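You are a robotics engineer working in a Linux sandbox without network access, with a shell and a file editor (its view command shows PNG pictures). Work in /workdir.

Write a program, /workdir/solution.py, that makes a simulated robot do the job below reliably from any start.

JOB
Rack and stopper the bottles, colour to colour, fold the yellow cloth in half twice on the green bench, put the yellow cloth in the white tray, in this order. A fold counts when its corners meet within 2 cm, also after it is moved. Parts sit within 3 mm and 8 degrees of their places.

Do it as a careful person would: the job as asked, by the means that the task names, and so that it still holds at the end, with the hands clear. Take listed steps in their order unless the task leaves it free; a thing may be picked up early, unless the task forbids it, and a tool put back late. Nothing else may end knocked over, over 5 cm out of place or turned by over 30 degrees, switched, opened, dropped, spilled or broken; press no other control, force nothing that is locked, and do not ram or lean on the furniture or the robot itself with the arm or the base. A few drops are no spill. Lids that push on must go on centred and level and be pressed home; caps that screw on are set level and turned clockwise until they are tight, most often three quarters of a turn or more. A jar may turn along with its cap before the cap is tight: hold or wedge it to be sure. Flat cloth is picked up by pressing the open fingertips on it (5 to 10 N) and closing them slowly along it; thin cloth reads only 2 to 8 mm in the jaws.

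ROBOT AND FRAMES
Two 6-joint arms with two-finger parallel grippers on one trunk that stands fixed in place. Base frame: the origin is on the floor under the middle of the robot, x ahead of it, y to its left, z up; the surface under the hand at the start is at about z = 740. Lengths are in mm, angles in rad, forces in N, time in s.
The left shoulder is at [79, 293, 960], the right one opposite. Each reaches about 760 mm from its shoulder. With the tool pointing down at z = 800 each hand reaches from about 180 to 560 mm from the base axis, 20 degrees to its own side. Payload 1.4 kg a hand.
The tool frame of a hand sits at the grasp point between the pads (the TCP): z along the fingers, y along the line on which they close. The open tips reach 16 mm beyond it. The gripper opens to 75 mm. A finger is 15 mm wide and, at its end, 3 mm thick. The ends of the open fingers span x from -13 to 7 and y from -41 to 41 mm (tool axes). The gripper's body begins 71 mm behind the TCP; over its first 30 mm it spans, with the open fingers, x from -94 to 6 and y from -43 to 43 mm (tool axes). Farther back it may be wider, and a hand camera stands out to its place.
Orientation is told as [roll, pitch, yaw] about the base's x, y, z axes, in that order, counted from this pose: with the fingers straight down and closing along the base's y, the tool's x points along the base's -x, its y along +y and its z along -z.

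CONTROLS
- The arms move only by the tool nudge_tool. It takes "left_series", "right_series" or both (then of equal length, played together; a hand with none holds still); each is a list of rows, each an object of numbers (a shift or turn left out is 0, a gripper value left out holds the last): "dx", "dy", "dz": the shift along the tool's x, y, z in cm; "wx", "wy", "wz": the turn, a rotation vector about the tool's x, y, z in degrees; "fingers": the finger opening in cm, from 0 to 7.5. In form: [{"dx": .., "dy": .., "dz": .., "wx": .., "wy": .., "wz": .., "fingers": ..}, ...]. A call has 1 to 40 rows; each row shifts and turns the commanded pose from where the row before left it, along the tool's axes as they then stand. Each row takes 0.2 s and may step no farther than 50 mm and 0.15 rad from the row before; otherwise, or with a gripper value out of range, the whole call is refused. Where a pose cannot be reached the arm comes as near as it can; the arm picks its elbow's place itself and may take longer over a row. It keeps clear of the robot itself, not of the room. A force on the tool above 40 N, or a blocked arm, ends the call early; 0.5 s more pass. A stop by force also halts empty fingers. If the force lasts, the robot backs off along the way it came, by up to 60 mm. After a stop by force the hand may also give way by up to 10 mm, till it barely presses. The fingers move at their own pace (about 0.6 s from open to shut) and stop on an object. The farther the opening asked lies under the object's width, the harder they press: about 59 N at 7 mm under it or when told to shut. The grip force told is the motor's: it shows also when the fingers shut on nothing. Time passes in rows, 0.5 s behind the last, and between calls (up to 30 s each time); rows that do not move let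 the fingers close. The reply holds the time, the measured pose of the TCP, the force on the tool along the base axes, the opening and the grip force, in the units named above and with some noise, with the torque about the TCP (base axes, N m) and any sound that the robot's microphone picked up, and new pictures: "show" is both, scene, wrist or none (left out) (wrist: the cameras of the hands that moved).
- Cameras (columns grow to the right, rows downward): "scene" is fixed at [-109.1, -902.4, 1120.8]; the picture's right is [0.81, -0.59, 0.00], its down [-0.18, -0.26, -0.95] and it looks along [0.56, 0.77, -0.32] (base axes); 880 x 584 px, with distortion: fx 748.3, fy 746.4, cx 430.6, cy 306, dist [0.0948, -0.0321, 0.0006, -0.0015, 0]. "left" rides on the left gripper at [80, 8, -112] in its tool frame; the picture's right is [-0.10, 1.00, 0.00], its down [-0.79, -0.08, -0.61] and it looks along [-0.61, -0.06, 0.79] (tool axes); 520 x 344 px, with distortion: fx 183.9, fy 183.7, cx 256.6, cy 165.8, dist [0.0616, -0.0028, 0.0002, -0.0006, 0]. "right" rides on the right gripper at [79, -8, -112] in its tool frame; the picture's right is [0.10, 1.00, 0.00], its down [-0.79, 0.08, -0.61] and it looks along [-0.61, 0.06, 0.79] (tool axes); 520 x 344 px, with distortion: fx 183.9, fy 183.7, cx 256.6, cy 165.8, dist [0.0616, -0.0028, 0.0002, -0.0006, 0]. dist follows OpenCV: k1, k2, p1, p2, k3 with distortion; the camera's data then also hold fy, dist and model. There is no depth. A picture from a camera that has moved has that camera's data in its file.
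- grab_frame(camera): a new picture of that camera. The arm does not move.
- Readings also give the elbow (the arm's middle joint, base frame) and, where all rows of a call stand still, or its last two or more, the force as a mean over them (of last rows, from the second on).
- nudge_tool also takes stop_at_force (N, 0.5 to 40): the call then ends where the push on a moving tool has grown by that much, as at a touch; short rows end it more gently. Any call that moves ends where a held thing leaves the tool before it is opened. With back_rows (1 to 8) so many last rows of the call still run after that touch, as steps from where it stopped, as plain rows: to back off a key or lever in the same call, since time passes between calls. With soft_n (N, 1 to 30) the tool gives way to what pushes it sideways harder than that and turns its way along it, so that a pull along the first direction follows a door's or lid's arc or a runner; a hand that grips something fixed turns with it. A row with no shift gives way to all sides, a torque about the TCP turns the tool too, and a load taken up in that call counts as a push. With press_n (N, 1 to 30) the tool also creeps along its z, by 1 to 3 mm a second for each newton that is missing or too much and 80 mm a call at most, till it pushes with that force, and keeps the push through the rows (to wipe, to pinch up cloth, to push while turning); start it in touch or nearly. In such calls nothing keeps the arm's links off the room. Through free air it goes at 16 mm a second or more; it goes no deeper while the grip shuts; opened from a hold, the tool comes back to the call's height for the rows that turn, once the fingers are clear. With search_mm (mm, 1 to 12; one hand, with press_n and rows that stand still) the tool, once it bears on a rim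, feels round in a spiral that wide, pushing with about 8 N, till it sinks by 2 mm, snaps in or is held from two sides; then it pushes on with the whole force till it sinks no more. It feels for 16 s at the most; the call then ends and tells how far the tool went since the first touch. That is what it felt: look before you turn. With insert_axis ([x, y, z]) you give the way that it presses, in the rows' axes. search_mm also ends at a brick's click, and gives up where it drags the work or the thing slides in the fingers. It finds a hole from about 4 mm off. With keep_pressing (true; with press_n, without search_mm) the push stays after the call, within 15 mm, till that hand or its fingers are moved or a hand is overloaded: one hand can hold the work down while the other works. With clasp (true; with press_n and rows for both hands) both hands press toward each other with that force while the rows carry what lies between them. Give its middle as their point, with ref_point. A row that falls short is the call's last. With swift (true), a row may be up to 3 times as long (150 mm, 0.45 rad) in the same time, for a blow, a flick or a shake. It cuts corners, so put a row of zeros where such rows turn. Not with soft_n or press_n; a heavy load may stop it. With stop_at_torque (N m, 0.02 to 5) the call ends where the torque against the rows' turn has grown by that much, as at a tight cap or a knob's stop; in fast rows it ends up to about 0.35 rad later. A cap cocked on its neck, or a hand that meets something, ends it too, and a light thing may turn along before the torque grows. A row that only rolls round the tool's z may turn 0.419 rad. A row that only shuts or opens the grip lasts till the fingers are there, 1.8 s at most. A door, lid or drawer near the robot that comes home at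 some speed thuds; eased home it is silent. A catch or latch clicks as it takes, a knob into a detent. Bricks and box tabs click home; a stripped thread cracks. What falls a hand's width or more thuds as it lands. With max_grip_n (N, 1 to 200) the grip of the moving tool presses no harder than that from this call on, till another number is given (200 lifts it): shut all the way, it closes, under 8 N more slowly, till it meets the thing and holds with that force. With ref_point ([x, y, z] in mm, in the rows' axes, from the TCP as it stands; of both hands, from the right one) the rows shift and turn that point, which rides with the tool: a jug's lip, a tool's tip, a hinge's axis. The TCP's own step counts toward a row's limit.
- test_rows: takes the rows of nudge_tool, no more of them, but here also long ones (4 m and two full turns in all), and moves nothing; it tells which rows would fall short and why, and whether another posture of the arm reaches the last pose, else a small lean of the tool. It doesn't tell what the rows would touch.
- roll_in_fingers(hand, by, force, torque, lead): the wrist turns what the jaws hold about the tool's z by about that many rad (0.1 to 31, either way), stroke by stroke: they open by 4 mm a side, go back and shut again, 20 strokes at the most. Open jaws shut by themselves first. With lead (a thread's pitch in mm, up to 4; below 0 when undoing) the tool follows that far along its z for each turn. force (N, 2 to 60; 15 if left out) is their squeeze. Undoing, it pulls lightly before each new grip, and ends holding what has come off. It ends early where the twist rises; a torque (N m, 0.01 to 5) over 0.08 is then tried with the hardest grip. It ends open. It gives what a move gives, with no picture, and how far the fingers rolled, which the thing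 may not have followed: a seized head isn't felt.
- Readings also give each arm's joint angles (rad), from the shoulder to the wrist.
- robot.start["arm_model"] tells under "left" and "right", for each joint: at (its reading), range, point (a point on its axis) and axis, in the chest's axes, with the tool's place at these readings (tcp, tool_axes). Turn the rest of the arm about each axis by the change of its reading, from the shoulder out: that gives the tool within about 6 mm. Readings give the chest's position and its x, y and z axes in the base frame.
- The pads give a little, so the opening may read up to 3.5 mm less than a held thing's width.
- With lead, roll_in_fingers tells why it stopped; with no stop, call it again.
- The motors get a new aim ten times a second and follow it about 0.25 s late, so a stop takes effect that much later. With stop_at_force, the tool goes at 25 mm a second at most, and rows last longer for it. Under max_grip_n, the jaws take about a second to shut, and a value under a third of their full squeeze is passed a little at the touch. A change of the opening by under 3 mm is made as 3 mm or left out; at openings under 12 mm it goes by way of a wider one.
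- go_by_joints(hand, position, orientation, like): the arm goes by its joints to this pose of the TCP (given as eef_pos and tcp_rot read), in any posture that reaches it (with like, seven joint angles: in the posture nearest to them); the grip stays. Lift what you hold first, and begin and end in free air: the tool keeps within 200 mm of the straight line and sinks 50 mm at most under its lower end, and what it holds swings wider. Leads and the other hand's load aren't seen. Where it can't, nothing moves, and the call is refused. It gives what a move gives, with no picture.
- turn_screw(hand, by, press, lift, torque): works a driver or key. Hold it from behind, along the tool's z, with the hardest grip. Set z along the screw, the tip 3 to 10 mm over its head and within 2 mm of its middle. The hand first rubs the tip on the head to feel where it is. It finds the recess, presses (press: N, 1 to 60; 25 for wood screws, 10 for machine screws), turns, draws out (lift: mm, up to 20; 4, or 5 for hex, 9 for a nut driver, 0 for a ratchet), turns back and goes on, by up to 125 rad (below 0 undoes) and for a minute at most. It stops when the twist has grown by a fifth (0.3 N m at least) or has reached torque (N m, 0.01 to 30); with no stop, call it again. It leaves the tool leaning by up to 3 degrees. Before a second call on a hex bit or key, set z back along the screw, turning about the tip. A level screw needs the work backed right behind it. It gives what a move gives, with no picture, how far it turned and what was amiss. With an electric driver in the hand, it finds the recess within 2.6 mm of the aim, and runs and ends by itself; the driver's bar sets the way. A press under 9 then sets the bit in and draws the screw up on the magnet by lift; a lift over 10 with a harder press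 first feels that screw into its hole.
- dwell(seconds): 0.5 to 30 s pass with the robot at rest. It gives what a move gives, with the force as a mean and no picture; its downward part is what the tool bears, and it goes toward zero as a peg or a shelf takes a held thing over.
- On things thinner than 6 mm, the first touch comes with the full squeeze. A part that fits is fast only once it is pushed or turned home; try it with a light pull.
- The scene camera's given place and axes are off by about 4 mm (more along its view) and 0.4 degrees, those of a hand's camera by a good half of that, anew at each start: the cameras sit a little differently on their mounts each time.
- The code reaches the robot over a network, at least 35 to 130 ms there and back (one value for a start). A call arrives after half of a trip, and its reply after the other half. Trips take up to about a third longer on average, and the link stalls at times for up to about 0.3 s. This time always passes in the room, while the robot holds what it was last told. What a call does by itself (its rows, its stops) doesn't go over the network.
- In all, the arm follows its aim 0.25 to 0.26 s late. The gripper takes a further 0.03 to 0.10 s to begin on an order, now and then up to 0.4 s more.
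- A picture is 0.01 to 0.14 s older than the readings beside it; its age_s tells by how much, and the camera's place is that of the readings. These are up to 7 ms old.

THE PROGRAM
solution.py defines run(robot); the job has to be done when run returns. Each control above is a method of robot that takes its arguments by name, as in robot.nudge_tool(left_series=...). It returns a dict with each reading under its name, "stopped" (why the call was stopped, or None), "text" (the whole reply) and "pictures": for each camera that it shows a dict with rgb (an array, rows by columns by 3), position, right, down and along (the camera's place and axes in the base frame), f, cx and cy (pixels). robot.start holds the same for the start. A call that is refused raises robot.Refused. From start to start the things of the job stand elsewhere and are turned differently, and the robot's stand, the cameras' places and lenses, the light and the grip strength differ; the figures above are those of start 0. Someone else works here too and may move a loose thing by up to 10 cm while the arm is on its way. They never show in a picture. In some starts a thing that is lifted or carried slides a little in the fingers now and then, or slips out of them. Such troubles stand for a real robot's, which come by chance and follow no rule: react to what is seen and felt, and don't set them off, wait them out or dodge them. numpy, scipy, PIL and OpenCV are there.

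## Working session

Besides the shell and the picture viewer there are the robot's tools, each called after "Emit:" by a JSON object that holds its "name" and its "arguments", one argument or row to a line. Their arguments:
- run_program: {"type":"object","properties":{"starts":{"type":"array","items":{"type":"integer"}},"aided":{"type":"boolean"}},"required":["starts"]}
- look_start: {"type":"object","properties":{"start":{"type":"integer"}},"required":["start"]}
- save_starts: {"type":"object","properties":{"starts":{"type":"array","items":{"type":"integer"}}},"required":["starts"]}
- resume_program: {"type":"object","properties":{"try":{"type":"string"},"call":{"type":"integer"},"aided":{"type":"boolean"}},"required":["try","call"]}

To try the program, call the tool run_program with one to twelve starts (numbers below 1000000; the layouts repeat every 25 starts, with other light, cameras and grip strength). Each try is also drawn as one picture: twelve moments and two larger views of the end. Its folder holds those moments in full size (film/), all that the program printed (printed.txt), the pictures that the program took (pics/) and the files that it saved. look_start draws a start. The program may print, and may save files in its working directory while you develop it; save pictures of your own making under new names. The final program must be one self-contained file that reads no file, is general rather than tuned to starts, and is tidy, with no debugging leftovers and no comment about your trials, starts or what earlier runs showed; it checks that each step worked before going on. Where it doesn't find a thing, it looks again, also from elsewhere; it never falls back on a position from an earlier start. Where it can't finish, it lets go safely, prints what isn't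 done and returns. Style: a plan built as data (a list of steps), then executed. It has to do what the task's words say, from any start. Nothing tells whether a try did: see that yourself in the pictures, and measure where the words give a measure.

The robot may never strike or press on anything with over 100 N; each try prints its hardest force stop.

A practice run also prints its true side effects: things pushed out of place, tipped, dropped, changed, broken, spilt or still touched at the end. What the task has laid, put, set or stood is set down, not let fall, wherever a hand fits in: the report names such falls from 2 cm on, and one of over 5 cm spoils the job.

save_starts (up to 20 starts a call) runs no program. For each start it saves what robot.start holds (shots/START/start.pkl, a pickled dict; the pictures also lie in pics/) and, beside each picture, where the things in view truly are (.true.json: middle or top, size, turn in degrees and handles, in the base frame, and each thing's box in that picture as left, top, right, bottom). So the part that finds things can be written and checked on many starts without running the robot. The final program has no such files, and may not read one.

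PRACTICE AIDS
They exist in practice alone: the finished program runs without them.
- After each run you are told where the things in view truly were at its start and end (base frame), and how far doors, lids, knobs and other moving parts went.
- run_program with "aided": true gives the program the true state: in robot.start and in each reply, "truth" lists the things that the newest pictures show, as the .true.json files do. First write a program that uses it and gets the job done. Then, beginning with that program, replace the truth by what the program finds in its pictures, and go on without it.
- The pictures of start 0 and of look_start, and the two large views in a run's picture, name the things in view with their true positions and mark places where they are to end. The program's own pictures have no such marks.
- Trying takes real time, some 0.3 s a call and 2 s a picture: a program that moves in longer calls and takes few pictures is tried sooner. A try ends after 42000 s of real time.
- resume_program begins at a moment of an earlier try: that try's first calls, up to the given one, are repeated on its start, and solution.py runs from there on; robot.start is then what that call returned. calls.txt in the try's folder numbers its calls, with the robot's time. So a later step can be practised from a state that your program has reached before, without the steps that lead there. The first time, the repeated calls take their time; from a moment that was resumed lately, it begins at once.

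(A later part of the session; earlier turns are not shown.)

```bash
cd /workdir/dev; cat m4_motion.py m7_plan.py; cat d2.py; cat build.sh d.sh s.sh
```

```text
# ---------------------------------------------------------------- moving and looking

class Cell:
    """The robot with its two arms and what it knows of the bench."""

    def __init__(self, robot):
        self.robot = robot
        self.arms = {side: Arm(side, robot.start) for side in SIDES}
        self.left, self.right = self.arms["left"], self.arms["right"]
        self.world = World(self.arms, robot.start["pictures"])
        self.reply = robot.start

    def send(self, rows, **options):
        """Play the rows of each arm to their end."""
        try:
            self.reply = self.robot.nudge_tool(**{arm.side + "_series": series for arm, series in rows.items()},
                                               **options)
        except self.robot.Refused as refusal:
            for arm in rows:
                arm.command = arm.accepted
            raise Trouble(f"a move was refused ({refusal})") from refusal
        for arm in self.arms.values():
            arm.take(self.reply)
        astray = any(np.linalg.norm(gap(arm.read, arm.command)[:3]) > 60 + 3 * arm.push for arm in rows)
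        failure = self.reply["stopped"] or (astray or "out of reach" in self.reply["text"]) and "a move fell short"
        for arm in rows:
            if failure:
                arm.command, arm.lead, arm.adrift = arm.read, np.zeros(6), True
                arm.push = arm.push_wanted = 0.0
            arm.accepted = arm.command
        if failure:
            raise Trouble(failure)

    def glide(self, paths, fingers=None, free=True, **options):
        """Lead the tools along paths of equal length, one pose to a row."""
        plans = {arm: arm.plan(path) for arm, path in paths.items()}
        starts = {arm: arm.q for arm in paths}
        count = len(next(iter(paths.values())))
        for first in range(0, count, 40):
            rows = {}
            for arm, (postures, leads) in plans.items():
                rows[arm] = arm.rows_to(postures[first:first + 40], leads[first:first + 40])
                arm.lead = leads[first + len(rows[arm]) - 1]
                if fingers is not None:
                    rows[arm][0]["fingers"] = fingers / 10
            self.send(rows, **options)
        for arm, (postures, _) in plans.items():
            if free:
                arm.learn(postures[-1] - (postures[-4] if count > 3 else starts[arm]))

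    def move_both(self, goals, step=30.0, rows=None, **options):
        rows = rows or max(len(line(arm.pose, goal, step)) for arm, goal in goals.items())
        self.glide({arm: line(arm.pose, goal, rows=rows) for arm, goal in goals.items()}, **options)

    def park(self, *arms):
        """Lift these hands and take them to their own sides, out of the way."""
        for arm in arms:
            self.rise(arm, BENCH + 170)
        self.move_both({arm: pose([arm.base[0] + 250, 1.05 * arm.base[1], BENCH + 200], aim(15, 0)) for arm in arms},
                       step=40, fingers=75)

    def move(self, arm, *goals, step=30.0, **options):
        path = [arm.pose]
        for goal in goals:
            path += line(path[-1], goal, step)
        self.glide({arm: path[1:]}, **options)

    def land(self, arm, goal, lift=18.0):
        """Come down on a pose by the same way every time, so that the joints trail alike."""
        aside = 5 * np.cross(UP, unit((goal[:3, 3] - arm.base) * [1, 1, 0]))
        self.move(arm, shifted(goal, UP * lift + aside), shifted(goal, UP * lift * 0.6), goal, step=9, free=False)
        self.steady(arm)

    def steady(self, arm):
        """Take the strain off the joints, so that they do not creep on."""
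        arm.lead = arm.lag.mean(0)
        self.send({arm: arm.rows_to([arm.q], [arm.lead])})

    def grip(self, arms, opening, rows=2, **options):
        self.send({arm: [{"fingers": opening / 10}] + [{}] * rows for arm in arms}, **options)

    def look(self, arm, kinds=("ring", "bottle", "stopper")):
        return self.look_both([arm], kinds)[0]

    def look_both(self, arms, kinds):
        self.send({arm: [{}] for arm in arms}, show="wrist")
        return [self.world.observe(arm, self.reply["pictures"][arm.side], kinds) for arm in arms]

    def push(self, arms, force):
        """Press down with this force from where the tools are."""
        for arm in arms:
            arm.push_wanted = force
        count = 3 + int(max(abs(force - arm.push) for arm in arms) / 4)
        self.send({arm: arm.rows_to([arm.q] * count, [arm.lead] * count) for arm in arms})

    def trace(self, stations, step=10.0, **options):
        """Lead the tools at an even pace through stations, each a pose for every arm."""
        paths = {arm: [arm.pose] for arm in stations[0]}
        for station in stations:
            ways = {arm: gap(paths[arm][-1], goal) for arm, goal in station.items()}
            length = max(max(np.linalg.norm(way[:3]), 200 * np.linalg.norm(way[3:])) for way in ways.values())
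            shares = np.linspace(0, 1, max(2, int(np.ceil(length / step))) + 1)[1:]
            for arm, way in ways.items():
                paths[arm] += [shifted(paths[arm][-1], share * way[:3], share * way[3:]) for share in shares]
        self.glide({arm: path[1:] for arm, path in paths.items()}, **options)

    def rise(self, arm, height, **options):
        """Go up to this height of the tool, if it is lower; at full reach, draw back on the way."""
        goal = shifted(arm.pose, UP * (height - arm.pose[2, 3]))
        if arm.pose[2, 3] < height - 3:
            outward = unit((goal[:3, 3] - arm.base) * [1, 1, 0])
            for _ in range(8):
                if arm.room(goal) < 10:
                    goal = shifted(goal, -5 * outward, 0.06 * np.cross(outward, UP))
            self.move(arm, goal, **options)


# ---------------------------------------------------------------- the job

class Step(NamedTuple):
    name: str
    act: Callable
    check: Callable
    about: tuple = ()
    tries: int = 4


def check_parts_found(cell):
    if not all(thing.known for thing in parts(cell.world)):
        raise Trouble("not all parts were found")


PLAN = [
    Step("find the rack, the bottles and the stoppers", find_parts, check_parts_found, tries=2),
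    *[Step(f"rack the {colour} bottle", fit, check_fit, (f"{colour} bottle",), 6) for colour in COLOURS],
    *[Step(f"stopper the {colour} bottle", fit, check_fit, (f"{colour} stopper",), 6) for colour in COLOURS],
    Step("find the cloth and the tray", find_cloth_and_tray, check_flat, tries=2),
    Step("fold the cloth in half", fold_lengthwise, check_halved),
    Step("fold the cloth in half again", fold_across, check_quartered),
    Step("put the cloth in the white tray", lay_in_tray, check_in_tray),
]


def let_go(cell):
    """Set down what the fingers hold, open them and lift the hands clear."""
    for arm in cell.arms.values():
        if arm.push:
            cell.push([arm], 0)
    arm = cell.left
    if arm.load and fits(arm, arm.load.thing):
        set_down(cell)
    if arm.load:
        thing = arm.load.thing
        thing.place[:2] = held_foot(arm)[:2]
        arm.load, thing.held = None, False
        cell.world.unseat(thing)
    for arm in cell.arms.values():
        if arm.pose[2, 3] < BENCH + 165:
            cell.grip([arm], min(arm.width + 22, 75))
            cell.rise(arm, BENCH + 170, step=15)


def attempt(cell, action, step):
    """Run a step's action or its check; after trouble, say so and let go. True if there was none."""
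    try:
        action(cell, *step.about)
        return True
    except Trouble as trouble:
        print(f"Trying to {step.name}: {trouble}.")
    for _ in range(3):
        with suppress(Trouble):
            let_go(cell)
            break
    return False


def carry_out(cell, step):
    """Do a step until its check finds it done; True if it is."""
    for _ in range(step.tries):
        attempt(cell, step.act, step)
        if attempt(cell, step.check, step):
            return True
    return False


def run(robot):
    cell, left_to_do = Cell(robot), list(PLAN)
    while left_to_do and carry_out(cell, left_to_do[0]):
        left_to_do.pop(0)
    with suppress(Trouble):
        cell.park(cell.left, cell.right)
    print("Not done: " + "; ".join(step.name for step in left_to_do) + "." if left_to_do else "The job is done.")
def drop(cell, seat, share):
    """practice: let the held thing fall on its way"""
    arm = cell.left; thing = arm.load.thing
    height = HANDLING[thing.kind].carry_height
    cell.move(arm, shifted(arm.pose, UP * 16), step=6)
    if share < 0:
        cell.rise(arm, arm.pose[2, 3] + height + share * 40 - held_foot(arm)[2], step=20)
        cell.grip([arm], arm.width + 12)
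    else:
        cell.rise(arm, arm.pose[2, 3] + height - held_foot(arm)[2], step=20)
        aimed = np.r_[seat.foot[:2], height]
        over = upright_at(arm, aimed, arm.heading_to(aimed))
        side = np.clip((held_foot(arm) - aimed) * [1, 0, 0], -55, 55)
        path = line(arm.pose, shifted(over, side), 22); path += line(path[-1], over, 22)
        k = int(share * len(path)); path = path[:k + 4]
        postures, leads = arm.plan(path); rows = arm.rows_to(postures, leads); rows[min(k, len(rows) - 1)]['fingers'] = (arm.width + 12) / 10
        with suppress(Trouble): cell.send({arm: rows})
    arm.width = 5.0
    raise Trouble('practice drop')
_carry_to0 = carry_to; DROP = {}
def carry_to(cell, seat):
    share = DROP.pop(cell.left.load.thing.name, None)
    if share is not None: drop(cell, seat, share)
    _carry_to0(cell, seat)
def main(robot):
    cell = Cell(robot); find_parts(cell)
    rng = np.random.default_rng(int(abs(robot.start['pictures']['scene']['position'][0]) * 10))
    k = int(rng.integers(2)); DROP[COLOURS[k] + ' bottle'] = rng.uniform(0.3, 0.95); print('RESULT drop', DROP)
    go_on(cell, 1 + k, 2 + k)
#!/bin/bash
# build.sh final | build.sh "tail files" [run call]
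cd /workdir/dev
if [ "$1" = final ]; then cat m[0-9]_*.py > ../solution.py
else (cat m[0-9]_*.py | sed 's/^def run(robot):/def main(robot):/'; cat hooks.py $1) > ../solution.py; fi
if [ -n "$2" ]; then python3 - $2 $3 >> ../solution.py <<'P'
import sys,pickle,glob,zlib,base64
d=glob.glob('/workdir/runs/%s*'%sys.argv[1])[0]; s=dict(pickle.load(open(d+'/log.pkl','rb'))[0][2]); p=s.pop('pictures',None)
if p:
    from dbg import colour_gains; s['gains']={k:colour_gains(p[k]).tolist() for k in ('left','right')}
s.setdefault('gains',dict(left=[1,1,1],right=[1,1,1]))
print('SNAPSHOT = %r'%base64.b64encode(zlib.compress(pickle.dumps((pickle.load(open(d+'/frozen.pkl','rb'))[int(sys.argv[2])],s)))).decode())
P
fi
python3 -m py_compile ../solution.py && wc -l ../solution.py; date
#!/bin/bash
for r in "$@"; do for d in /workdir/runs/${r}*; do echo "-- $(basename $d)"
grep -E "^Trying|Error|^Not done|FAILED|RESULT (drop|hunt|rest|released)|^TROUBLE" $d/printed.txt | grep -v -E "not in its place yet|practice drop" | sed 's/RESULT //; s/np.float64//g; s/\([0-9]\.[0-9][0-9]\)[0-9]*/\1/g; s/  */ /g' | cut -c1-${W:-150} | head -${N:-14}; done; done
#!/bin/bash
# short summary of runs
for r in "$@"; do for d in /workdir/runs/${r}*; do echo "-- $(basename $d) landings $(grep -c 'RESULT miss' $d/printed.txt) descents $(grep -c 'RESULT sunk' $d/printed.txt) out $(grep 'released.*stopper' $d/printed.txt | sed -E 's/.*(True|False) \[[^]]* ([0-9.]+) *\].*/\2/' | tr '\n' ' ') $(grep 'real time' $d/printed.txt)"
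grep -E "^Trying|Error|^Not done|FAILED|MOVED|RESULT (${G:-half|pinch 2|quarter|scoop|end})" $d/printed.txt | sed 's/RESULT //; s/np.float64//g; s/\([0-9]\.[0-9]\)[0-9]*/\1/g; s/  */ /g' | cut -c1-${W:-150} | head -${N:-22}; done; done
```

```bash
cd /workdir/dev; cat m5_bottles.py
```

```text
# ---------------------------------------------------------------- bottles and stoppers

CAMERA_PLACE, CAMERA_RADIUS = np.array([80.0, 0.0, -112.0]), 24.0
PAD = np.array([0.0, 0.0, 9.0])
SEATS = {"bottle": "ring", "stopper": "bottle"}
STATIONS = [(400, 260), (460, 200), (460, 340), (390, 400), (390, 120), (470, 130), (330, 200), (430, 30)]
FLATTEST = 48


class Handling(NamedTuple):
    """How a kind of part is held, carried and seated; heights are those over its foot, or of its foot."""
    grasp_height: float
    width: float
    squeeze: float
    carry_height: float
    depth: float
    pushes: tuple
    wobble: float


HANDLING = {"bottle": Handling(29.0, 2 * BOTTLE_RADIUS, 30, BENCH + 64, RING_TOP - RING_FLOOR, (5,), 12),
            "stopper": Handling(25.0, 2 * HEAD_RADIUS, 55, BENCH + 112, HEAD_LOW, (20, 28), 0)}


def look_from(cell, x, y):
    arm = cell.left
    cell.rise(arm, BENCH + 170)
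    cell.move(arm, pose([x, y, BENCH + 185], aim(22, arm.heading_to([x, y]))), fingers=None if arm.load else 75)
    return cell.look(arm)


def survey(cell, wanted):
    """Look over the bench from one place after another until the wanted things are found standing."""
    for thing in wanted:
        thing.sightings, thing.fallen, thing.lean = 0, False, np.eye(3)
    for _ in range(2):
        for station in STATIONS:
            look_from(cell, *station)
            if all(thing.sightings >= 2 for thing in wanted):
                return
        missing = [thing for thing in wanted if not thing.sightings]
        if not missing:
            return
        for thing in missing:
            thing.known = False
    for thing in missing:
        thing.fallen = thing.kind in HANDLING
    raise Trouble("cannot find the " + ", ".join(thing.name for thing in missing))


def look_round(cell, spot):
    """Close views of a spot from three sides."""
    arm, views = cell.left, []
    heading = arm.heading_to(spot)
    for back, left, swing in ((5, -55, 30), (60, 0, 0), (5, 55, -30)):
        place = np.r_[spot - back * toward(heading) + left * toward(heading + 90), BENCH + 150]
        place[0] = max(place[0], 310)
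        tilt = arm.least_tilt(lambda tilt: [pose(place, aim(tilt, heading + swing))])
        cell.move(arm, pose(place, aim(tilt, heading + swing)))
        views.append(cell.look(arm))
    return views


def hunt(cell, thing):
    """Find a thing that has fallen, however it lies."""
    world = cell.world
    world.unseat(thing)
    views = [look_from(cell, *station) for station in STATIONS[:6]]
    for spot in [*islice(world.stray_spots(views, thing), 3), thing.foot[:2]]:
        with suppress(Trouble):
            frame, score = best_pose(look_round(cell, spot), thing, spot)
            if score > 0.4:
                return world.lay(thing, frame, 4)
    thing.fallen, thing.place[2] = False, BENCH + TRAY_FLOOR
    raise Trouble(f"cannot find the fallen {thing.name}")


def parts(world):
    return [thing for thing in world.things.values() if thing.kind != "tray"]


def find_parts(cell):
    cell.park(cell.left, cell.right)
    survey(cell, parts(cell.world))


def clearance(world, tool, width, spared):
    """How far the hand stays from the other things, and all but its fingers from the bench."""
    balls = [(CAMERA_PLACE, CAMERA_RADIUS), ((45, 0, -112), 12), ((10, 0, -100), 12)]
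    balls += [((-82, y, -83), 15) for y in (-31, 0, 31)]
    least = min(apply(tool, centre)[2] - radius - BENCH for centre, radius in balls)
    for side in (-1, 1):
        balls += [((0, side * (width / 2 + 2), 10), 6), ((-8, side * (width / 2 + 4), -12), 12),
                  ((-8, side * (width / 2 + 10), -42), 15), ((-35, side * (width / 2 + 5), -45), 15)]
    centres, radii = apply(tool, [ball[0] for ball in balls]), np.array([ball[1] for ball in balls])
    for thing in world.things.values():
        if thing.known and not thing.held and thing not in spared:
            x, y, z = apply(inverse(thing.frame), centres).T
            for radius, top in thing.SOLIDS[thing.kind]:
                across, beyond = np.hypot(x, y) - radius, np.maximum(z - top, -z)
                least = min(least, np.min(np.hypot(np.maximum(across, 0), np.maximum(beyond, 0)) - radii))
    return least


def tool_on(thing, axes, opening):
    """The tool's pose with these axes and the pads round the thing, raised if the tips would meet its support."""
    tool = pose(apply(thing.frame, UP * HANDLING[thing.kind].grasp_height) - axes @ PAD, axes)
    tips = apply(tool, list(product((-8, 6), (-opening / 2, opening / 2), [16])))
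    return shifted(tool, UP * max(0, thing.underside(thing.frame) - tips[:, 2].min()))


def holds(arm, thing):
    """Tool axes to take the thing, each with a cost: steep ones are good, and such as can stand it up."""
    if not thing.fallen:
        for swing, tilt in product((0, -15, 15, -30, 30, -45, 45, -60, 60), range(5, 50, 5)):
            yield tilt + 0.2 * abs(swing), aim(tilt, arm.heading_to(thing.foot) + swing)
        return
    for heading, slant in product(range(0, 360, 10), range(-150, 151, 4)):
        axes = thing.frame[:3, :3] @ aim(slant, heading)
        tilt, roll = np.degrees([np.arccos(np.clip(-axes[2, 2], -1, 1)), np.arcsin(axes[2, 1])])
        upright = abs(slant) <= FLATTEST + HANDLING[thing.kind].wobble - 2
        if tilt <= FLATTEST:
            yield (tilt ** 2 + roll ** 2 + (slant if upright else 75) ** 2) / 100, axes


def best_hold(cell, arm, thing, opening):
    """Tool axes to take a thing: in reach and clear of the rest."""
    choices = []
    for cost, axes in holds(arm, thing):
        tool = tool_on(thing, axes, opening)
        free = clearance(cell.world, tool, opening, [thing, thing.seat])
        choices.append((cost + 3 * max(0, 14 - free) + 100 * thing.fallen * (free < 1), tool))
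    for _, tool in sorted(choices, key=lambda choice: choice[0]):
        if min(arm.room(tool), arm.room(shifted(tool, UP * 75))) > 12:
            return tool[:3, :3]
    raise Trouble(f"the {thing.name} is out of reach")


def home_in(cell, arm, goal_for, point, tolerance, landings=10):
    """Land on a goal and look, aiming off by the last miss each time; yields whenever the point is close."""
    aimed, misses = shifted(goal_for(), UP * 2), 0
    for landing in range(landings):
        posture = arm.joints_for(aimed)[0]
        cell.land(arm, aimed)
        cell.look(arm)
        miss = apply(goal_for(), point) - apply(arm.pose, point)
        offset = apply(arm.truly(posture), point) + (0.6 if landing else 0.8) * miss - apply(goal_for(), point)
        if np.linalg.norm(miss * [1, 1, 0.4]) < tolerance * (1 + 0.12 * misses):
            misses = 0
            yield
        else:
            misses += 1
        aimed = shifted(goal_for(), offset)


def fits(arm, thing):
    """Whether the fingers' opening is that of a good hold on the thing."""
    return -4 < arm.width - HANDLING[thing.kind].width < 0.8


def take(cell, thing):
    """Take a bottle or stopper between the pads."""
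    arm, handling = cell.left, HANDLING[thing.kind]
    opening, hover = handling.width + (16 if thing.fallen else 22), max(BENCH + 140, thing.foot[2] + 90)

    def grasp(rise=0.0):
        return shifted(tool_on(thing, axes, opening), UP * rise)

    for _ in range(5):
        axes, aimed = best_hold(cell, arm, thing, opening), thing.foot
        cell.rise(arm, hover)
        back = unit(axes[:, 0] * [1, 1, 0]) * 25
        cell.move(arm, shifted(grasp(), back + UP * (hover - grasp()[2, 3])), fingers=opening)
        cell.look(arm)
        if not (thing.seen or thing.fallen):
            survey(cell, [thing])
        elif np.linalg.norm(thing.foot - aimed) < 8:
            aimed = thing.foot
            cell.move(arm, grasp(55 if thing.kind == "bottle" else 35), step=20)
            cell.look(arm)
            if thing.fallen or thing.seen and np.linalg.norm(thing.foot - aimed) < 4:
                break
    else:
        raise Trouble(f"cannot get over the {thing.name}")

    def goal():
        if np.linalg.norm(thing.foot - aimed) > 9:
            raise Trouble(f"the {thing.name} has moved")
        return grasp()

    for _ in home_in(cell, arm, goal, PAD, 2.5 if thing.fallen else 1.7):
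        if thing.seen or thing.fallen:
            break
    else:
        raise Trouble(f"cannot set the fingers round the {thing.name}")
    cell.grip([arm], 0, rows=5, max_grip_n=handling.squeeze)
    if not fits(arm, thing):
        thing.fallen = thing.seat is None
        raise Trouble(f"the fingers read {arm.width:.0f} mm on the {thing.name}")
    frame = inverse(arm.pose) @ thing.frame
    frame[1, 3] -= apply(frame, UP * handling.grasp_height)[1]
    arm.load, thing.held = Load(thing, frame), True
    cell.look(arm)


def slant_of(load):
    """By how many degrees the fingers lean when the held thing is upright."""
    return np.degrees(np.arctan2(-load.frame[0, 2], -load.frame[2, 2]))


def upright_at(arm, foot, heading):
    """The tool's pose that puts the held thing upright with its foot here."""
    if not fits(arm, arm.load.thing):
        raise Trouble(f"the {arm.load.thing.name} slipped")
    axes = aim(slant_of(arm.load), heading)
    axes = turn(np.cross(axes @ arm.load.frame[:3, 2], UP)) @ axes
    return pose(foot - axes @ arm.load.frame[:3, 3], axes)


def held_foot(arm):
    return apply(arm.pose, arm.load.frame[:3, 3])


def mouth_of(seat):
    return seat.foot + UP * (RING_TOP if seat.kind == "ring" else BOTTLE_TOP)


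def carry_to(cell, seat):
    """Lift the held thing and bring it over its seat, wherever that has got to."""
    arm = cell.left
    height = HANDLING[arm.load.thing.kind].carry_height
    cell.move(arm, shifted(arm.pose, UP * 16), step=6)
    cell.rise(arm, arm.pose[2, 3] + height - held_foot(arm)[2], step=20)
    for _ in range(4):
        aimed = np.r_[seat.foot[:2], height]
        over = upright_at(arm, aimed, arm.heading_to(aimed))
        side = np.clip((held_foot(arm) - aimed) * [1, 0, 0], -55, 55)
        cell.move(arm, shifted(over, side), over, step=22)
        cell.look(arm)
        if not (seat.seen or seat.seat and seat.seat.seen):
            survey(cell, [seat])
        elif np.linalg.norm((seat.foot - aimed)[:2]) < 10:
            return
    raise Trouble(f"cannot get over the {seat.name}")


def lower_into(cell, seat):
    """Line the held thing up by sight and lower it; where it meets the rim, feel farther or nearer."""
    arm, load = cell.left, cell.left.load
    heading, offsets = arm.heading_to(seat.foot), [0, 0, 1.5, -1.5, 0, 3, -3, 4.5, -4.5]

    def goal():
        return upright_at(arm, mouth_of(seat) + np.r_[offsets[0] * toward(heading), 3], heading)

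    def sunk():
        return mouth_of(seat)[2] - held_foot(arm)[2]

    for _ in home_in(cell, arm, goal, load.frame[:3, 3], 0.9, 26):
        cell.move(arm, shifted(arm.pose, UP * (sunk() - 11)), step=3, free=False)
        if load.thing.kind == "stopper":
            cell.push([arm], 11)
        cell.look(arm)
        if sunk() > 3 and fits(arm, load.thing):
            return
        # The camera tells distance poorly; the rim's height tells it better.
        sight = unit(apply(load.frame, UP * load.thing.LEVEL[load.thing.kind]) - CAMERA_PLACE)
        load.frame[:3, 3] += sight * np.clip(0.7 * sunk() / min(arm.pose[2, :3] @ sight, -0.4), -2.5, 2.5)
        cell.push([arm], 0)
        cell.move(arm, shifted(arm.pose, UP * 8), step=4)
        offsets.append(offsets.pop(0))
    raise Trouble(f"the {load.thing.name} does not go in")


def release(cell):
    """Open the fingers and draw them clear of the thing."""
    arm, thing = cell.left, cell.left.load.thing
    if arm.push:
        cell.push([arm], 0)
    cell.steady(arm)
    cell.grip([arm], HANDLING[thing.kind].width + 16, rows=3)
    arm.load, thing.held = None, False
    cell.move(arm, shifted(arm.pose, UP * 10), step=5)
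    cell.look(arm)
    cell.rise(arm, BENCH + 150, step=20)


def press_home(cell, seat, extra=0):
    """Push the held thing to the bottom of its seat and let it go."""
    arm, thing = cell.left, cell.left.load.thing
    handling = HANDLING[thing.kind]
    home = mouth_of(seat) - UP * handling.depth
    if thing.kind == "bottle":
        cell.move(arm, shifted(arm.pose, UP * (home[2] - 3 - held_foot(arm)[2])), step=4, free=False)
    for force in handling.pushes:
        cell.push([arm], force + extra)
    short = max(held_foot(arm)[2] - home[2], 0)
    if thing.kind == "bottle" and short > 6:
        raise Trouble(f"the {thing.name} sticks in its ring")
    thing.seat, seat.guest = seat, thing
    cell.world.put(thing, home + UP * (thing.kind == "stopper") * short, 1.0, 2.0 if thing.kind == "stopper" else 0.3)
    release(cell)


def standing_out(thing):
    """How far a seated thing stands over the bottom of its seat."""
    return thing.foot[2] - mouth_of(thing.seat)[2] + HANDLING[thing.kind].depth


def fit(cell, name):
    """Put a bottle in the ring, or a stopper in the bottle, of its colour."""
    thing = cell.world[name]
    seat = cell.world[f"{thing.colour} {SEATS[thing.kind]}"]
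    if thing.fallen and thing.seat is None:
        stand_up(cell, thing)
    if not (thing.known and seat.known):
        survey(cell, [thing, seat])
    if thing.seat is None:
        take(cell, thing)
        carry_to(cell, seat)
        lower_into(cell, seat)
        press_home(cell, seat)
    if thing.kind == "stopper" and standing_out(thing) > 2.2:
        take(cell, thing)
        press_home(cell, seat, extra=3)


def check_fit(cell, name):
    """The thing must be seen standing in its seat."""
    arm, thing = cell.left, cell.world[name]
    if thing.seat is None:
        raise Trouble(f"the {thing.name} is not in its place yet")
    for back, aside in ((0, 0), (20, -25), (0, 25)):
        if not thing.seen:
            spot = np.r_[thing.foot[:2] + [-back, aside], BENCH + 160]
            cell.move(arm, pose(spot, aim(15, arm.heading_to(spot))), fingers=75)
            cell.look(arm)
    if not thing.seen or np.linalg.norm((thing.foot - thing.seat.foot)[:2]) > 6:
        cell.world.unseat(thing)
        raise Trouble(f"the {thing.name} is not in its place")
    if standing_out(thing) > 4:
        raise Trouble(f"the {thing.name} is not pressed home")


def resting_place(cell):
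    """The tool's pose that rests the held thing on the bench before the rack: upright, or else top to the robot."""
    arm, load, choices = cell.left, cell.left.load, []
    thing, slant = load.thing, slant_of(load)
    righted = np.clip(slant, -FLATTEST, FLATTEST)
    tilts = [righted] if abs(slant - righted) <= HANDLING[thing.kind].wobble else [slant - 90 * np.sign(slant)]
    for aside, tilt, swing in product((0, 70, -70), tilts, range(-110, 111, 10)):
        spot = cell.world["blue ring"].foot[:2] + [-100, aside]
        tool = pose(np.r_[spot, BENCH], aim(tilt, arm.heading_to(spot) + swing))
        tool = shifted(tool, UP * (BENCH - thing.underside(tool @ load.frame)))
        away = tool[:2, :3] @ load.frame[:3, 2] @ toward(arm.heading_to(spot))
        free = clearance(cell.world, tool, 75, [])
        choices.append((100 * away + 0.1 * abs(abs(swing) - 50) + 0.1 * abs(aside) + 3 * max(0, 14 - free), tool))
    for _, tool in sorted(choices, key=lambda choice: choice[0]):
        if all(arm.room(goal) > 10 for goal in [tool, *line(arm.pose, shifted(tool, UP * 140), rows=5)[1:]]):
            return tool
    raise Trouble(f"cannot set the {thing.name} down")


def set_down(cell):
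    """Put the held thing on the bench in front of the rack."""
    arm, load = cell.left, cell.left.load
    cell.move(arm, shifted(arm.pose, UP * 16), step=6)
    cell.rise(arm, BENCH + 170, step=15)
    rest = resting_place(cell)
    cell.move(arm, shifted(rest, UP * 140), shifted(rest, UP * 15), step=18)
    cell.move(arm, shifted(rest, -2 * UP), step=4, free=False)
    cell.push([arm], 3)
    cell.world.lay(load.thing, shifted(arm.pose @ load.frame, UP * (rest[2, 3] - arm.pose[2, 3])), 4)
    release(cell)


def stand_up(cell, thing):
    """Find a fallen thing and stand it on the bench; one that lies the wrong way round is first laid anew."""
    for _ in range(4):
        hunt(cell, thing)
        if thing.fallen:
            take(cell, thing)
            set_down(cell)
        if not thing.fallen:
            return
    raise Trouble(f"the {thing.name} does not stand")
```

```bash
cd /workdir/dev; cat hooks.py; N=30 W=190 ./d.sh 132
```

```text
# ---- development only
import pickle, time, copy, sys, traceback, json
np.set_printoptions(suppress=True, linewidth=220, precision=1)
LOG = []; T0 = time.time()
def _caller():
    f = sys._getframe(2); names = []
    while f and len(names) < 5:
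        n = f.f_code.co_name
        if n not in ('send', 'glide', '_send', '<listcomp>', 'run', 'main', '_observe') and not n.startswith('_'): names.append('%s:%d' % (n, f.f_lineno) if names else n)
        if n == 'run': break
        f = f.f_back
    return '<'.join(names[:3])
PAR = globals().get('PAR', {}); TRUE = {}; VERBOSE = [True]
def truth_list(r):
    t = r.get('truth') or []
    if isinstance(t, dict): t = [x for v in t.values() for x in (v if isinstance(v, list) else [v])]
    return [x for x in t if isinstance(x, dict) and 'name' in x]
def true_corners():
    t = TRUE['cloth']; return np.array(t['own_corners'], float)
def spread():
    if 'cloth' not in TRUE: return ''
    C = true_corners(); return 'at %s rel %s FAR %.0f' % (C[3].astype(int), str((C - C[3])[:3].astype(int).tolist()).replace(' ', ''), max(np.linalg.norm(a - b) for a in C for b in C))
def rel(arm, thing=None):
    thing = thing or (arm.load and arm.load.thing)
    if not thing or 'bottle rack' not in TRUE: return ''
    t = TRUE.get(thing.colour + (' density bottle' if thing.kind == 'bottle' else ' stopper'))
    if t is None: return ''
    if thing.kind == 'bottle':
        r = TRUE['bottle rack']; a = np.radians(r['yaw'] + 90); k = ['black', 'blue', 'red'].index(thing.colour) - 1
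        to = np.array(r['centre']) + turn([0, 0, a]) @ [5, 72 * k, 13]
    else: to = np.array(TRUE[thing.colour + ' density bottle']['centre']) + [0, 0, 39]
    return 'TRUE %s tilt %s' % (to - np.r_[t['centre'][:2], t['foot_top_z'][0]], t.get('tilt'))
def snap(cell, *arms):
    cell.send({arm: [{}] for arm in arms}, show='both'); freeze(cell)
_send0 = Cell.send
NCALL = [0]
def _send(self, rows, **o):
    NCALL[0] += 1
    failed = None
    try: _send0(self, rows, **o)
    except Trouble as t: failed = t; print('TROUBLE', str(t)[:150])
    r = self.reply
    s = '#%d %.0fs %s' % (NCALL[0], r['time'], _caller())
    for a in rows:
        z = a.pose[:3, 2]
        s += ' %s%s t%.0f w%.1f F%s' % (a.side[0].upper(), a.pose[:3, 3], np.degrees(np.arccos(-z[2])), a.width, a.force.round())
        if a.load: s += ' foot%s' % held_foot(a)
    if r['stopped']: s += ' STOPPED ' + str(r['stopped'])
    extra = [l for l in r['text'].split('\n') if not l.startswith(('left_', 'right_', 'time', 'chest', 'left joints', 'right joints'))]
    print(s, ' | '.join(extra)[:300])
    for t in truth_list(r):
        old = TRUE.get(t['name']); TRUE[t['name']] = t
        if old and 'centre' in t and t['name'] != 'yellow cloth' and not any(a.load and a.load.thing.name == t['name'].replace('density ', '') for a in self.arms.values()):
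            if np.linalg.norm(np.subtract(t['centre'], old['centre'])) > 2.5: print('   MOVED', t['name'], old['centre'], t['centre'], t.get('yaw'), t.get('tilt'))
    for t in truth_list(r):
        if t['name'] == 'yellow cloth':
            TRUE['cloth'] = t
            key = 'own_corners'
            line_ = '   CLOTH %s %s' % (np.array(t[key]).round().astype(int).tolist(), {k: v for k, v in t.items() if k not in (key, 'name', 'box', 'boxes', 'seen in')} if VERBOSE[0] else '')
            if line_ != TRUE.get('last'): print(line_[:600])
            TRUE['last'] = line_; VERBOSE[0] = False; break
    LOG.append(('send', NCALL[0], {k: v for k, v in r.items() if k != 'pictures'}, {a.side: (a.pose, a.command) for a in self.arms.values()}, r.get('pictures', {}) if o.get('show') == 'both' else {}))
    freeze(self)
    if failed: raise failed
Cell.send = _send
_observe0 = World.observe
def _all(o): return dict(o.things, **{c.name: c for c in o.corners})
def _plain(o):
    return dict(extra=(o.cloth_edge, o.flat_size, o.cloth_rim), state=o.state.copy(), cover=o.cover.copy(), mounted=[a.side for a in o.mounted], last={a.side: v for a, v in o.last.items()},
        things={n: {k: (v.name if isinstance(v, Thing) else copy.deepcopy(v)) for k, v in vars(t).items() if k != 'place'} for n, t in _all(o).items()},
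        arms={s: dict(q=a.q, read=a.read, width=a.width, load=a.load and (a.load.thing.name, a.load.frame.copy(), a.load.cover.copy())) for s, a in o.arms.items()})
def _observe(self, arm, picture, *a, **k):
    LOG.append(('look', NCALL[0], arm.side, picture, _plain(self), a))
    before = arm.pose; v = _observe0(self, arm, picture, *a, **k); g = gap(before, arm.pose)
    print('   seen', ''.join('X' if t.seen else '.' for t in self.things.values()), ' '.join(('%s%s' % ('*' * c.seen, (c.foot - [0, 0, BENCH]).round().astype(int))) if c.known else '-' for c in self.corners) if a and 'corner' in a[0] else '', 'corr', g[:3], np.degrees(g[3:]),
          ('load %s%s %s ax %s' % (arm.load.seen, ' SLID' * arm.load.slid, arm.load.frame[:3, 3], np.degrees((arm.pose @ arm.load.frame)[:2, 2]))) if arm.load else '')
    return v
World.observe = _observe
FROZEN = {}
def freeze(cell):
    d = _plain(cell.world)
    d['armvars'] = {s: copy.deepcopy({k: v for k, v in vars(a).items() if k not in ('error', 'load')}) for s, a in cell.arms.items()}
    d['true'] = dict(TRUE); d['n'] = NCALL[0]
    FROZEN[NCALL[0]] = d
def thaw(robot):
    import base64, zlib
    p, start = pickle.loads(zlib.decompress(base64.b64decode(SNAPSHOT)))
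    class R0: pass
    g = start.pop("gains"); start["pictures"] = g; f = colour_gains; globals()["colour_gains"] = lambda p: np.array(p)
    r0 = R0(); r0.start = start; cell = Cell(r0); globals()["colour_gains"] = f; cell.robot = robot; cell.reply = robot.start; W = cell.world; arms = cell.arms
    W.cloth_edge, W.flat_size, W.cloth_rim = (*p['extra'], None)[:3]
    W.state[:] = p['state']; W.cover = p['cover'].copy(); W.mounted = {arms[s] for s in p['mounted']}; W.last = {arms[s]: v for s, v in p['last'].items()}
    for n, d in p['things'].items():
        for k, v in d.items(): setattr(_all(W)[n], k, W[v] if k in ('seat', 'guest') and v else v)
    for s, a in arms.items():
        vars(a).update(p['armvars'][s]); d = p['arms'][s]
        if d['load']: a.load = Load(W[d['load'][0]], d['load'][1].copy()); a.load.cover = d['load'][2].copy()
    TRUE.update(p['true']); NCALL[0] = p['n']; start['gains'] = start.pop('pictures'); LOG[0] = ('start', 0, start)
    return cell
for _name in ('glide', 'grip', 'look_both'):
    def _wrap(f):
        def _g(self, *a, **k):
            freeze(self); r = f(self, *a, **k); freeze(self); return r
        return _g
    setattr(Cell, _name, _wrap(getattr(Cell, _name)))
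def _after(name, say):
    f = globals()[name]
    def _g(cell, *a, **k):
        try: return f(cell, *a, **k)
        finally:
            try: say(cell, *a)
            except Exception as e: print('hook', name, repr(e)[:60])
    globals()[name] = _g
    PLAN[:] = [s._replace(check=_g) if s.check is f else s for s in PLAN]
_after('check_halved', lambda c: print('RESULT half', cloth_size(c.world), cloth_heading(c.world), spread()))
_after('check_quartered', lambda c: print('RESULT quarter', [0], bearing(c.world.cloth[1] - c.world.cloth[0]), spread()))
_after('check_in_tray', lambda c: print('RESULT end', spread()))
_after('scoop', lambda c, *a: print('RESULT scoop', c.right.width, spread()))
_best0 = best_pose
def best_pose(views, thing, spot):
    F, s = _best0(views, thing, spot); t = TRUE.get(thing.name.replace(' bottle', ' density bottle'))
    print('RESULT hunt %s seed %s score %.2f tilt %.0f dir %.0f mid %s' % (thing.name, spot.round(), s, np.degrees(np.arccos(F[2, 2])), bearing(F[:3, 2]), apply(F, [0, 0, thing.SOLIDS[thing.kind][1][1] / 2]).round()), t and (t['centre'], t['tilt']))
    return F, s
_rest0 = resting_place
def resting_place(cell):
    T = _rest0(cell); F = T @ cell.left.load.frame
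    print('RESULT rest slant %.0f lean %.0f dir %.0f at %s' % (slant_of(cell.left.load), np.degrees(np.arccos(F[2, 2])), bearing(F[:3, 2]), F[:3, 3].round())); return T
_after('check_fit', lambda c, n: c.world[n].seat and print('RESULT released', n, c.world[n].seen, c.world[n].foot - c.world[n].seat.foot, rel(c.left, c.world[n])))
_ridge0 = raise_ridge
def raise_ridge(cell, arm):
    if 'cloth' in TRUE: TRUE['flat'] = true_corners(); print('RESULT inset', (TRUE['flat'][:, :2] - tip_of(arm)[:2]).round().tolist())
    z = tip_of(arm); _ridge0(cell, arm)
    if 'cloth' in TRUE: print('RESULT stage', arm.width, tip_of(arm) - z, (true_corners() - TRUE['flat'])[:, :2].round().astype(int).tolist())
_shut0 = shut_on_cloth
def shut_on_cloth(cell, arms):
    second = sys._getframe(1).f_code.co_name == 'lay_across' and 'cloth' in TRUE
    if second: t0 = TRUE.get('flat', true_corners())
    _shut0(cell, arms)
    if second: print('RESULT pinch 2 [[0]]', cell.right.width, 10, 'true', (true_corners() - t0)[:, :2].round().astype(int).tolist())
    else: print('RESULT shut', [a.width for a in arms])
_carry0 = carry_out
def carry_out(cell, step):
    print('=====', step.name); return _carry0(cell, step)
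def go_on(cell, first, last=None):
    for step in PLAN[first:last]:
        if not carry_out(cell, step): print('FAILED'); return
def run(robot):
    LOG.append(('start', 0, robot.start))
    try: main(robot)
    except Exception: traceback.print_exc(file=sys.stdout)
    finally:
        pickle.dump(LOG, open('log.pkl', 'wb')); pickle.dump(FROZEN, open('frozen.pkl', 'wb')); print('real time %.0f' % (time.time() - T0))
        print('\n' * 3000)
-- 132_start200
drop {'red bottle': 0.69}
hunt red bottle seed [602. 199.] score 0.45 tilt 87 dir -12 mid [586. 194. 767.] ([577.0, 201.0, 764.0], 106)
TROUBLE a move fell short
Trying to rack the red bottle: a move fell short.
TROUBLE stopped in row 1 (left hand): the force on the tool passed its limit at 45 N (the readings are from after the stop); the commanded pose is now the mea
hunt red bottle seed [604. 197.] score 0.45 tilt 87 dir -13 mid [588. 193. 766.] ([577.0, 200.0, 763.0], 106)
TROUBLE stopped in row 12 (left hand): the force on the tool passed its limit at 40 N (the readings are from after the stop); the commanded pose is now the me
Trying to rack the red bottle: stopped in row 12 (left hand): the force on the tool passed its limit at 40 N (the readings are from after the stop); the commanded pose is now the measured on
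hunt red bottle seed [605. 197.] score 0.41 tilt 87 dir -13 mid [588. 192. 765.] ([578.0, 202.0, 764.0], 107)
TROUBLE stopped in row 15 (left hand): the force on the tool passed its limit at 78 N (the readings are from after the stop); the commanded pose is now the me
Trying to rack the red bottle: stopped in row 15 (left hand): the force on the tool passed its limit at 78 N (the readings are from after the stop); the commanded pose is now the measured on
hunt red bottle seed [604. 200.] score 0.53 tilt 97 dir -5 mid [589. 199. 757.] ([575.0, 202.0, 763.0], 106)
Trying to rack the red bottle: the red bottle has moved.
hunt red bottle seed [606. 200.] score 0.53 tilt 95 dir -7 mid [590. 198. 760.] ([575.0, 202.0, 763.0], 106)
Trying to rack the red bottle: the red bottle has moved.
FAILED
-- 132_start201
drop {'blue bottle': 0.57}
hunt blue bottle seed [520. 347.] score 0.80 tilt 73 dir 155 mid [488. 360. 773.] ([485.0, 361.0, 776.0], 64)
Trying to rack the blue bottle: the fingers read 46 mm on the blue bottle.
hunt blue bottle seed [520. 347.] score 0.81 tilt 73 dir 156 mid [485. 357. 774.] ([483.0, 357.0, 776.0], 65)
rest slant -34 lean 0 dir 162 at [344. 303. 740.]
released blue bottle True [ 0.8 0.4 10. ] TRUE [ 0. 0. 16.] tilt 0
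-- 132_start202
drop {'red bottle': 0.56}
hunt red bottle seed [521. 337.] score 0.84 tilt 90 dir 150 mid [493. 347. 767.] ([493.0, 348.0, 767.0], 87)
rest slant -46 lean 2 dir -178 at [346. 266. 741.]
released red bottle True [-0.4 -0.4 10. ] TRUE [-0.3 0.1 16. ] tilt 0
-- 132_start203
drop {'blue bottle': 0.84}
hunt blue bottle seed [550. 221.] score 0.72 tilt 112 dir 42 mid [548. 214. 770.] ([546.0, 213.0, 769.0], 116)
Trying to rack the blue bottle: the fingers read 16 mm on the blue bottle.
hunt blue bottle seed [520. 165.] score 0.84 tilt 78 dir 47 mid [521. 177. 771.] ([520.0, 180.0, 770.0], 78)
Trying to rack the blue bottle: cannot set the fingers round the blue bottle.
hunt blue bottle seed [521. 162.] score 0.84 tilt 78 dir 45 mid [521. 174. 770.] ([521.0, 177.0, 770.0], 76)
Trying to rack the blue bottle: cannot set the fingers round the blue bottle.
hunt blue bottle seed [520. 161.] score 0.84 tilt 80 dir 44 mid [520. 173. 770.] ([521.0, 176.0, 770.0], 77)
rest slant 78 lean 90 dir 93 at [347. 175. 762.]
hunt blue bottle seed [362. 189.] score 0.79 tilt 92 dir 92 mid [345. 213. 764.] ([345.0, 214.0, 763.0], 90)
TROUBLE stopped in row 10 (left hand): the force on the tool passed its limit at 94 N (the readings are from after the stop); the commanded pose is now the me
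Trying to rack the blue bottle: stopped in row 10 (left hand): the force on the tool passed its limit at 94 N (the readings are from after the stop); the commanded pose is now the measured o
hunt blue bottle seed [357. 189.] score 0.78 tilt 90 dir 94 mid [343. 214. 764.] ([345.0, 214.0, 763.0], 90)
rest slant 46 lean 1 dir -158 at [349. 202. 740.]
released blue bottle True [ 0.7 0.5 10. ] TRUE [-0. -0.1 16. ] tilt 0
-- 132_start204
drop {'red bottle': 0.74}
hunt red bottle seed [503. 323.] score 0.48 tilt 2 dir 45 mid [503. 326. 789.] ([502.0, 325.0, 789.0], 7)
Trying to rack the red bottle: cannot get over the red bottle.
Trying to rack the red bottle: cannot get over the red bottle.
Trying to rack the red bottle: cannot get over the red bottle.
Trying to rack the red bottle: cannot get over the red bottle.
Trying to rack the red bottle: cannot get over the red bottle.
FAILED
-- 132_start205
drop {'blue bottle': 0.68}
hunt blue bottle seed [503. 365.] score 0.56 tilt 5 dir 45 mid [505. 366. 788.] ([502.0, 366.0, 790.0], 5)
released blue bottle True [ 0. 0.4 10. ] TRUE [ 0. 0. 16.] tilt 0
-- 132_start206
drop {'blue bottle': 0.68}
hunt blue bottle seed [601. 352.] score 0.77 tilt 103 dir 51 mid [601. 344. 764.] ([599.0, 341.0, 764.0], 106)
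Trying to rack the blue bottle: the fingers read 16 mm on the blue bottle.
hunt blue bottle seed [602. 317.] score 0.80 tilt 90 dir 56 mid [586. 310. 767.] ([579.0, 312.0, 766.0], 90)
rest slant 97 lean 90 dir -110 at [358. 338. 762.]
hunt blue bottle seed [374. 305.] score 0.76 tilt 92 dir -106 mid [344. 302. 764.] ([342.0, 298.0, 763.0], 90)
rest slant 46 lean 1 dir -138 at [355. 304. 740.]
released blue bottle True [ 0.9 0.7 10. ] TRUE [-1. -1. 16.] tilt 0
-- 132_start208
drop {'blue bottle': 0.92}
hunt blue bottle seed [483. 179.] score 0.53 tilt 100 dir 178 mid [439. 206. 777.] ([426.0, 207.0, 788.0], 65)
rest slant -54 lean 6 dir 68 at [346. 215. 742.]
released blue bottle True [ 0.5 -0.4 10. ] TRUE [ 0. 1. 16.] tilt 0
```

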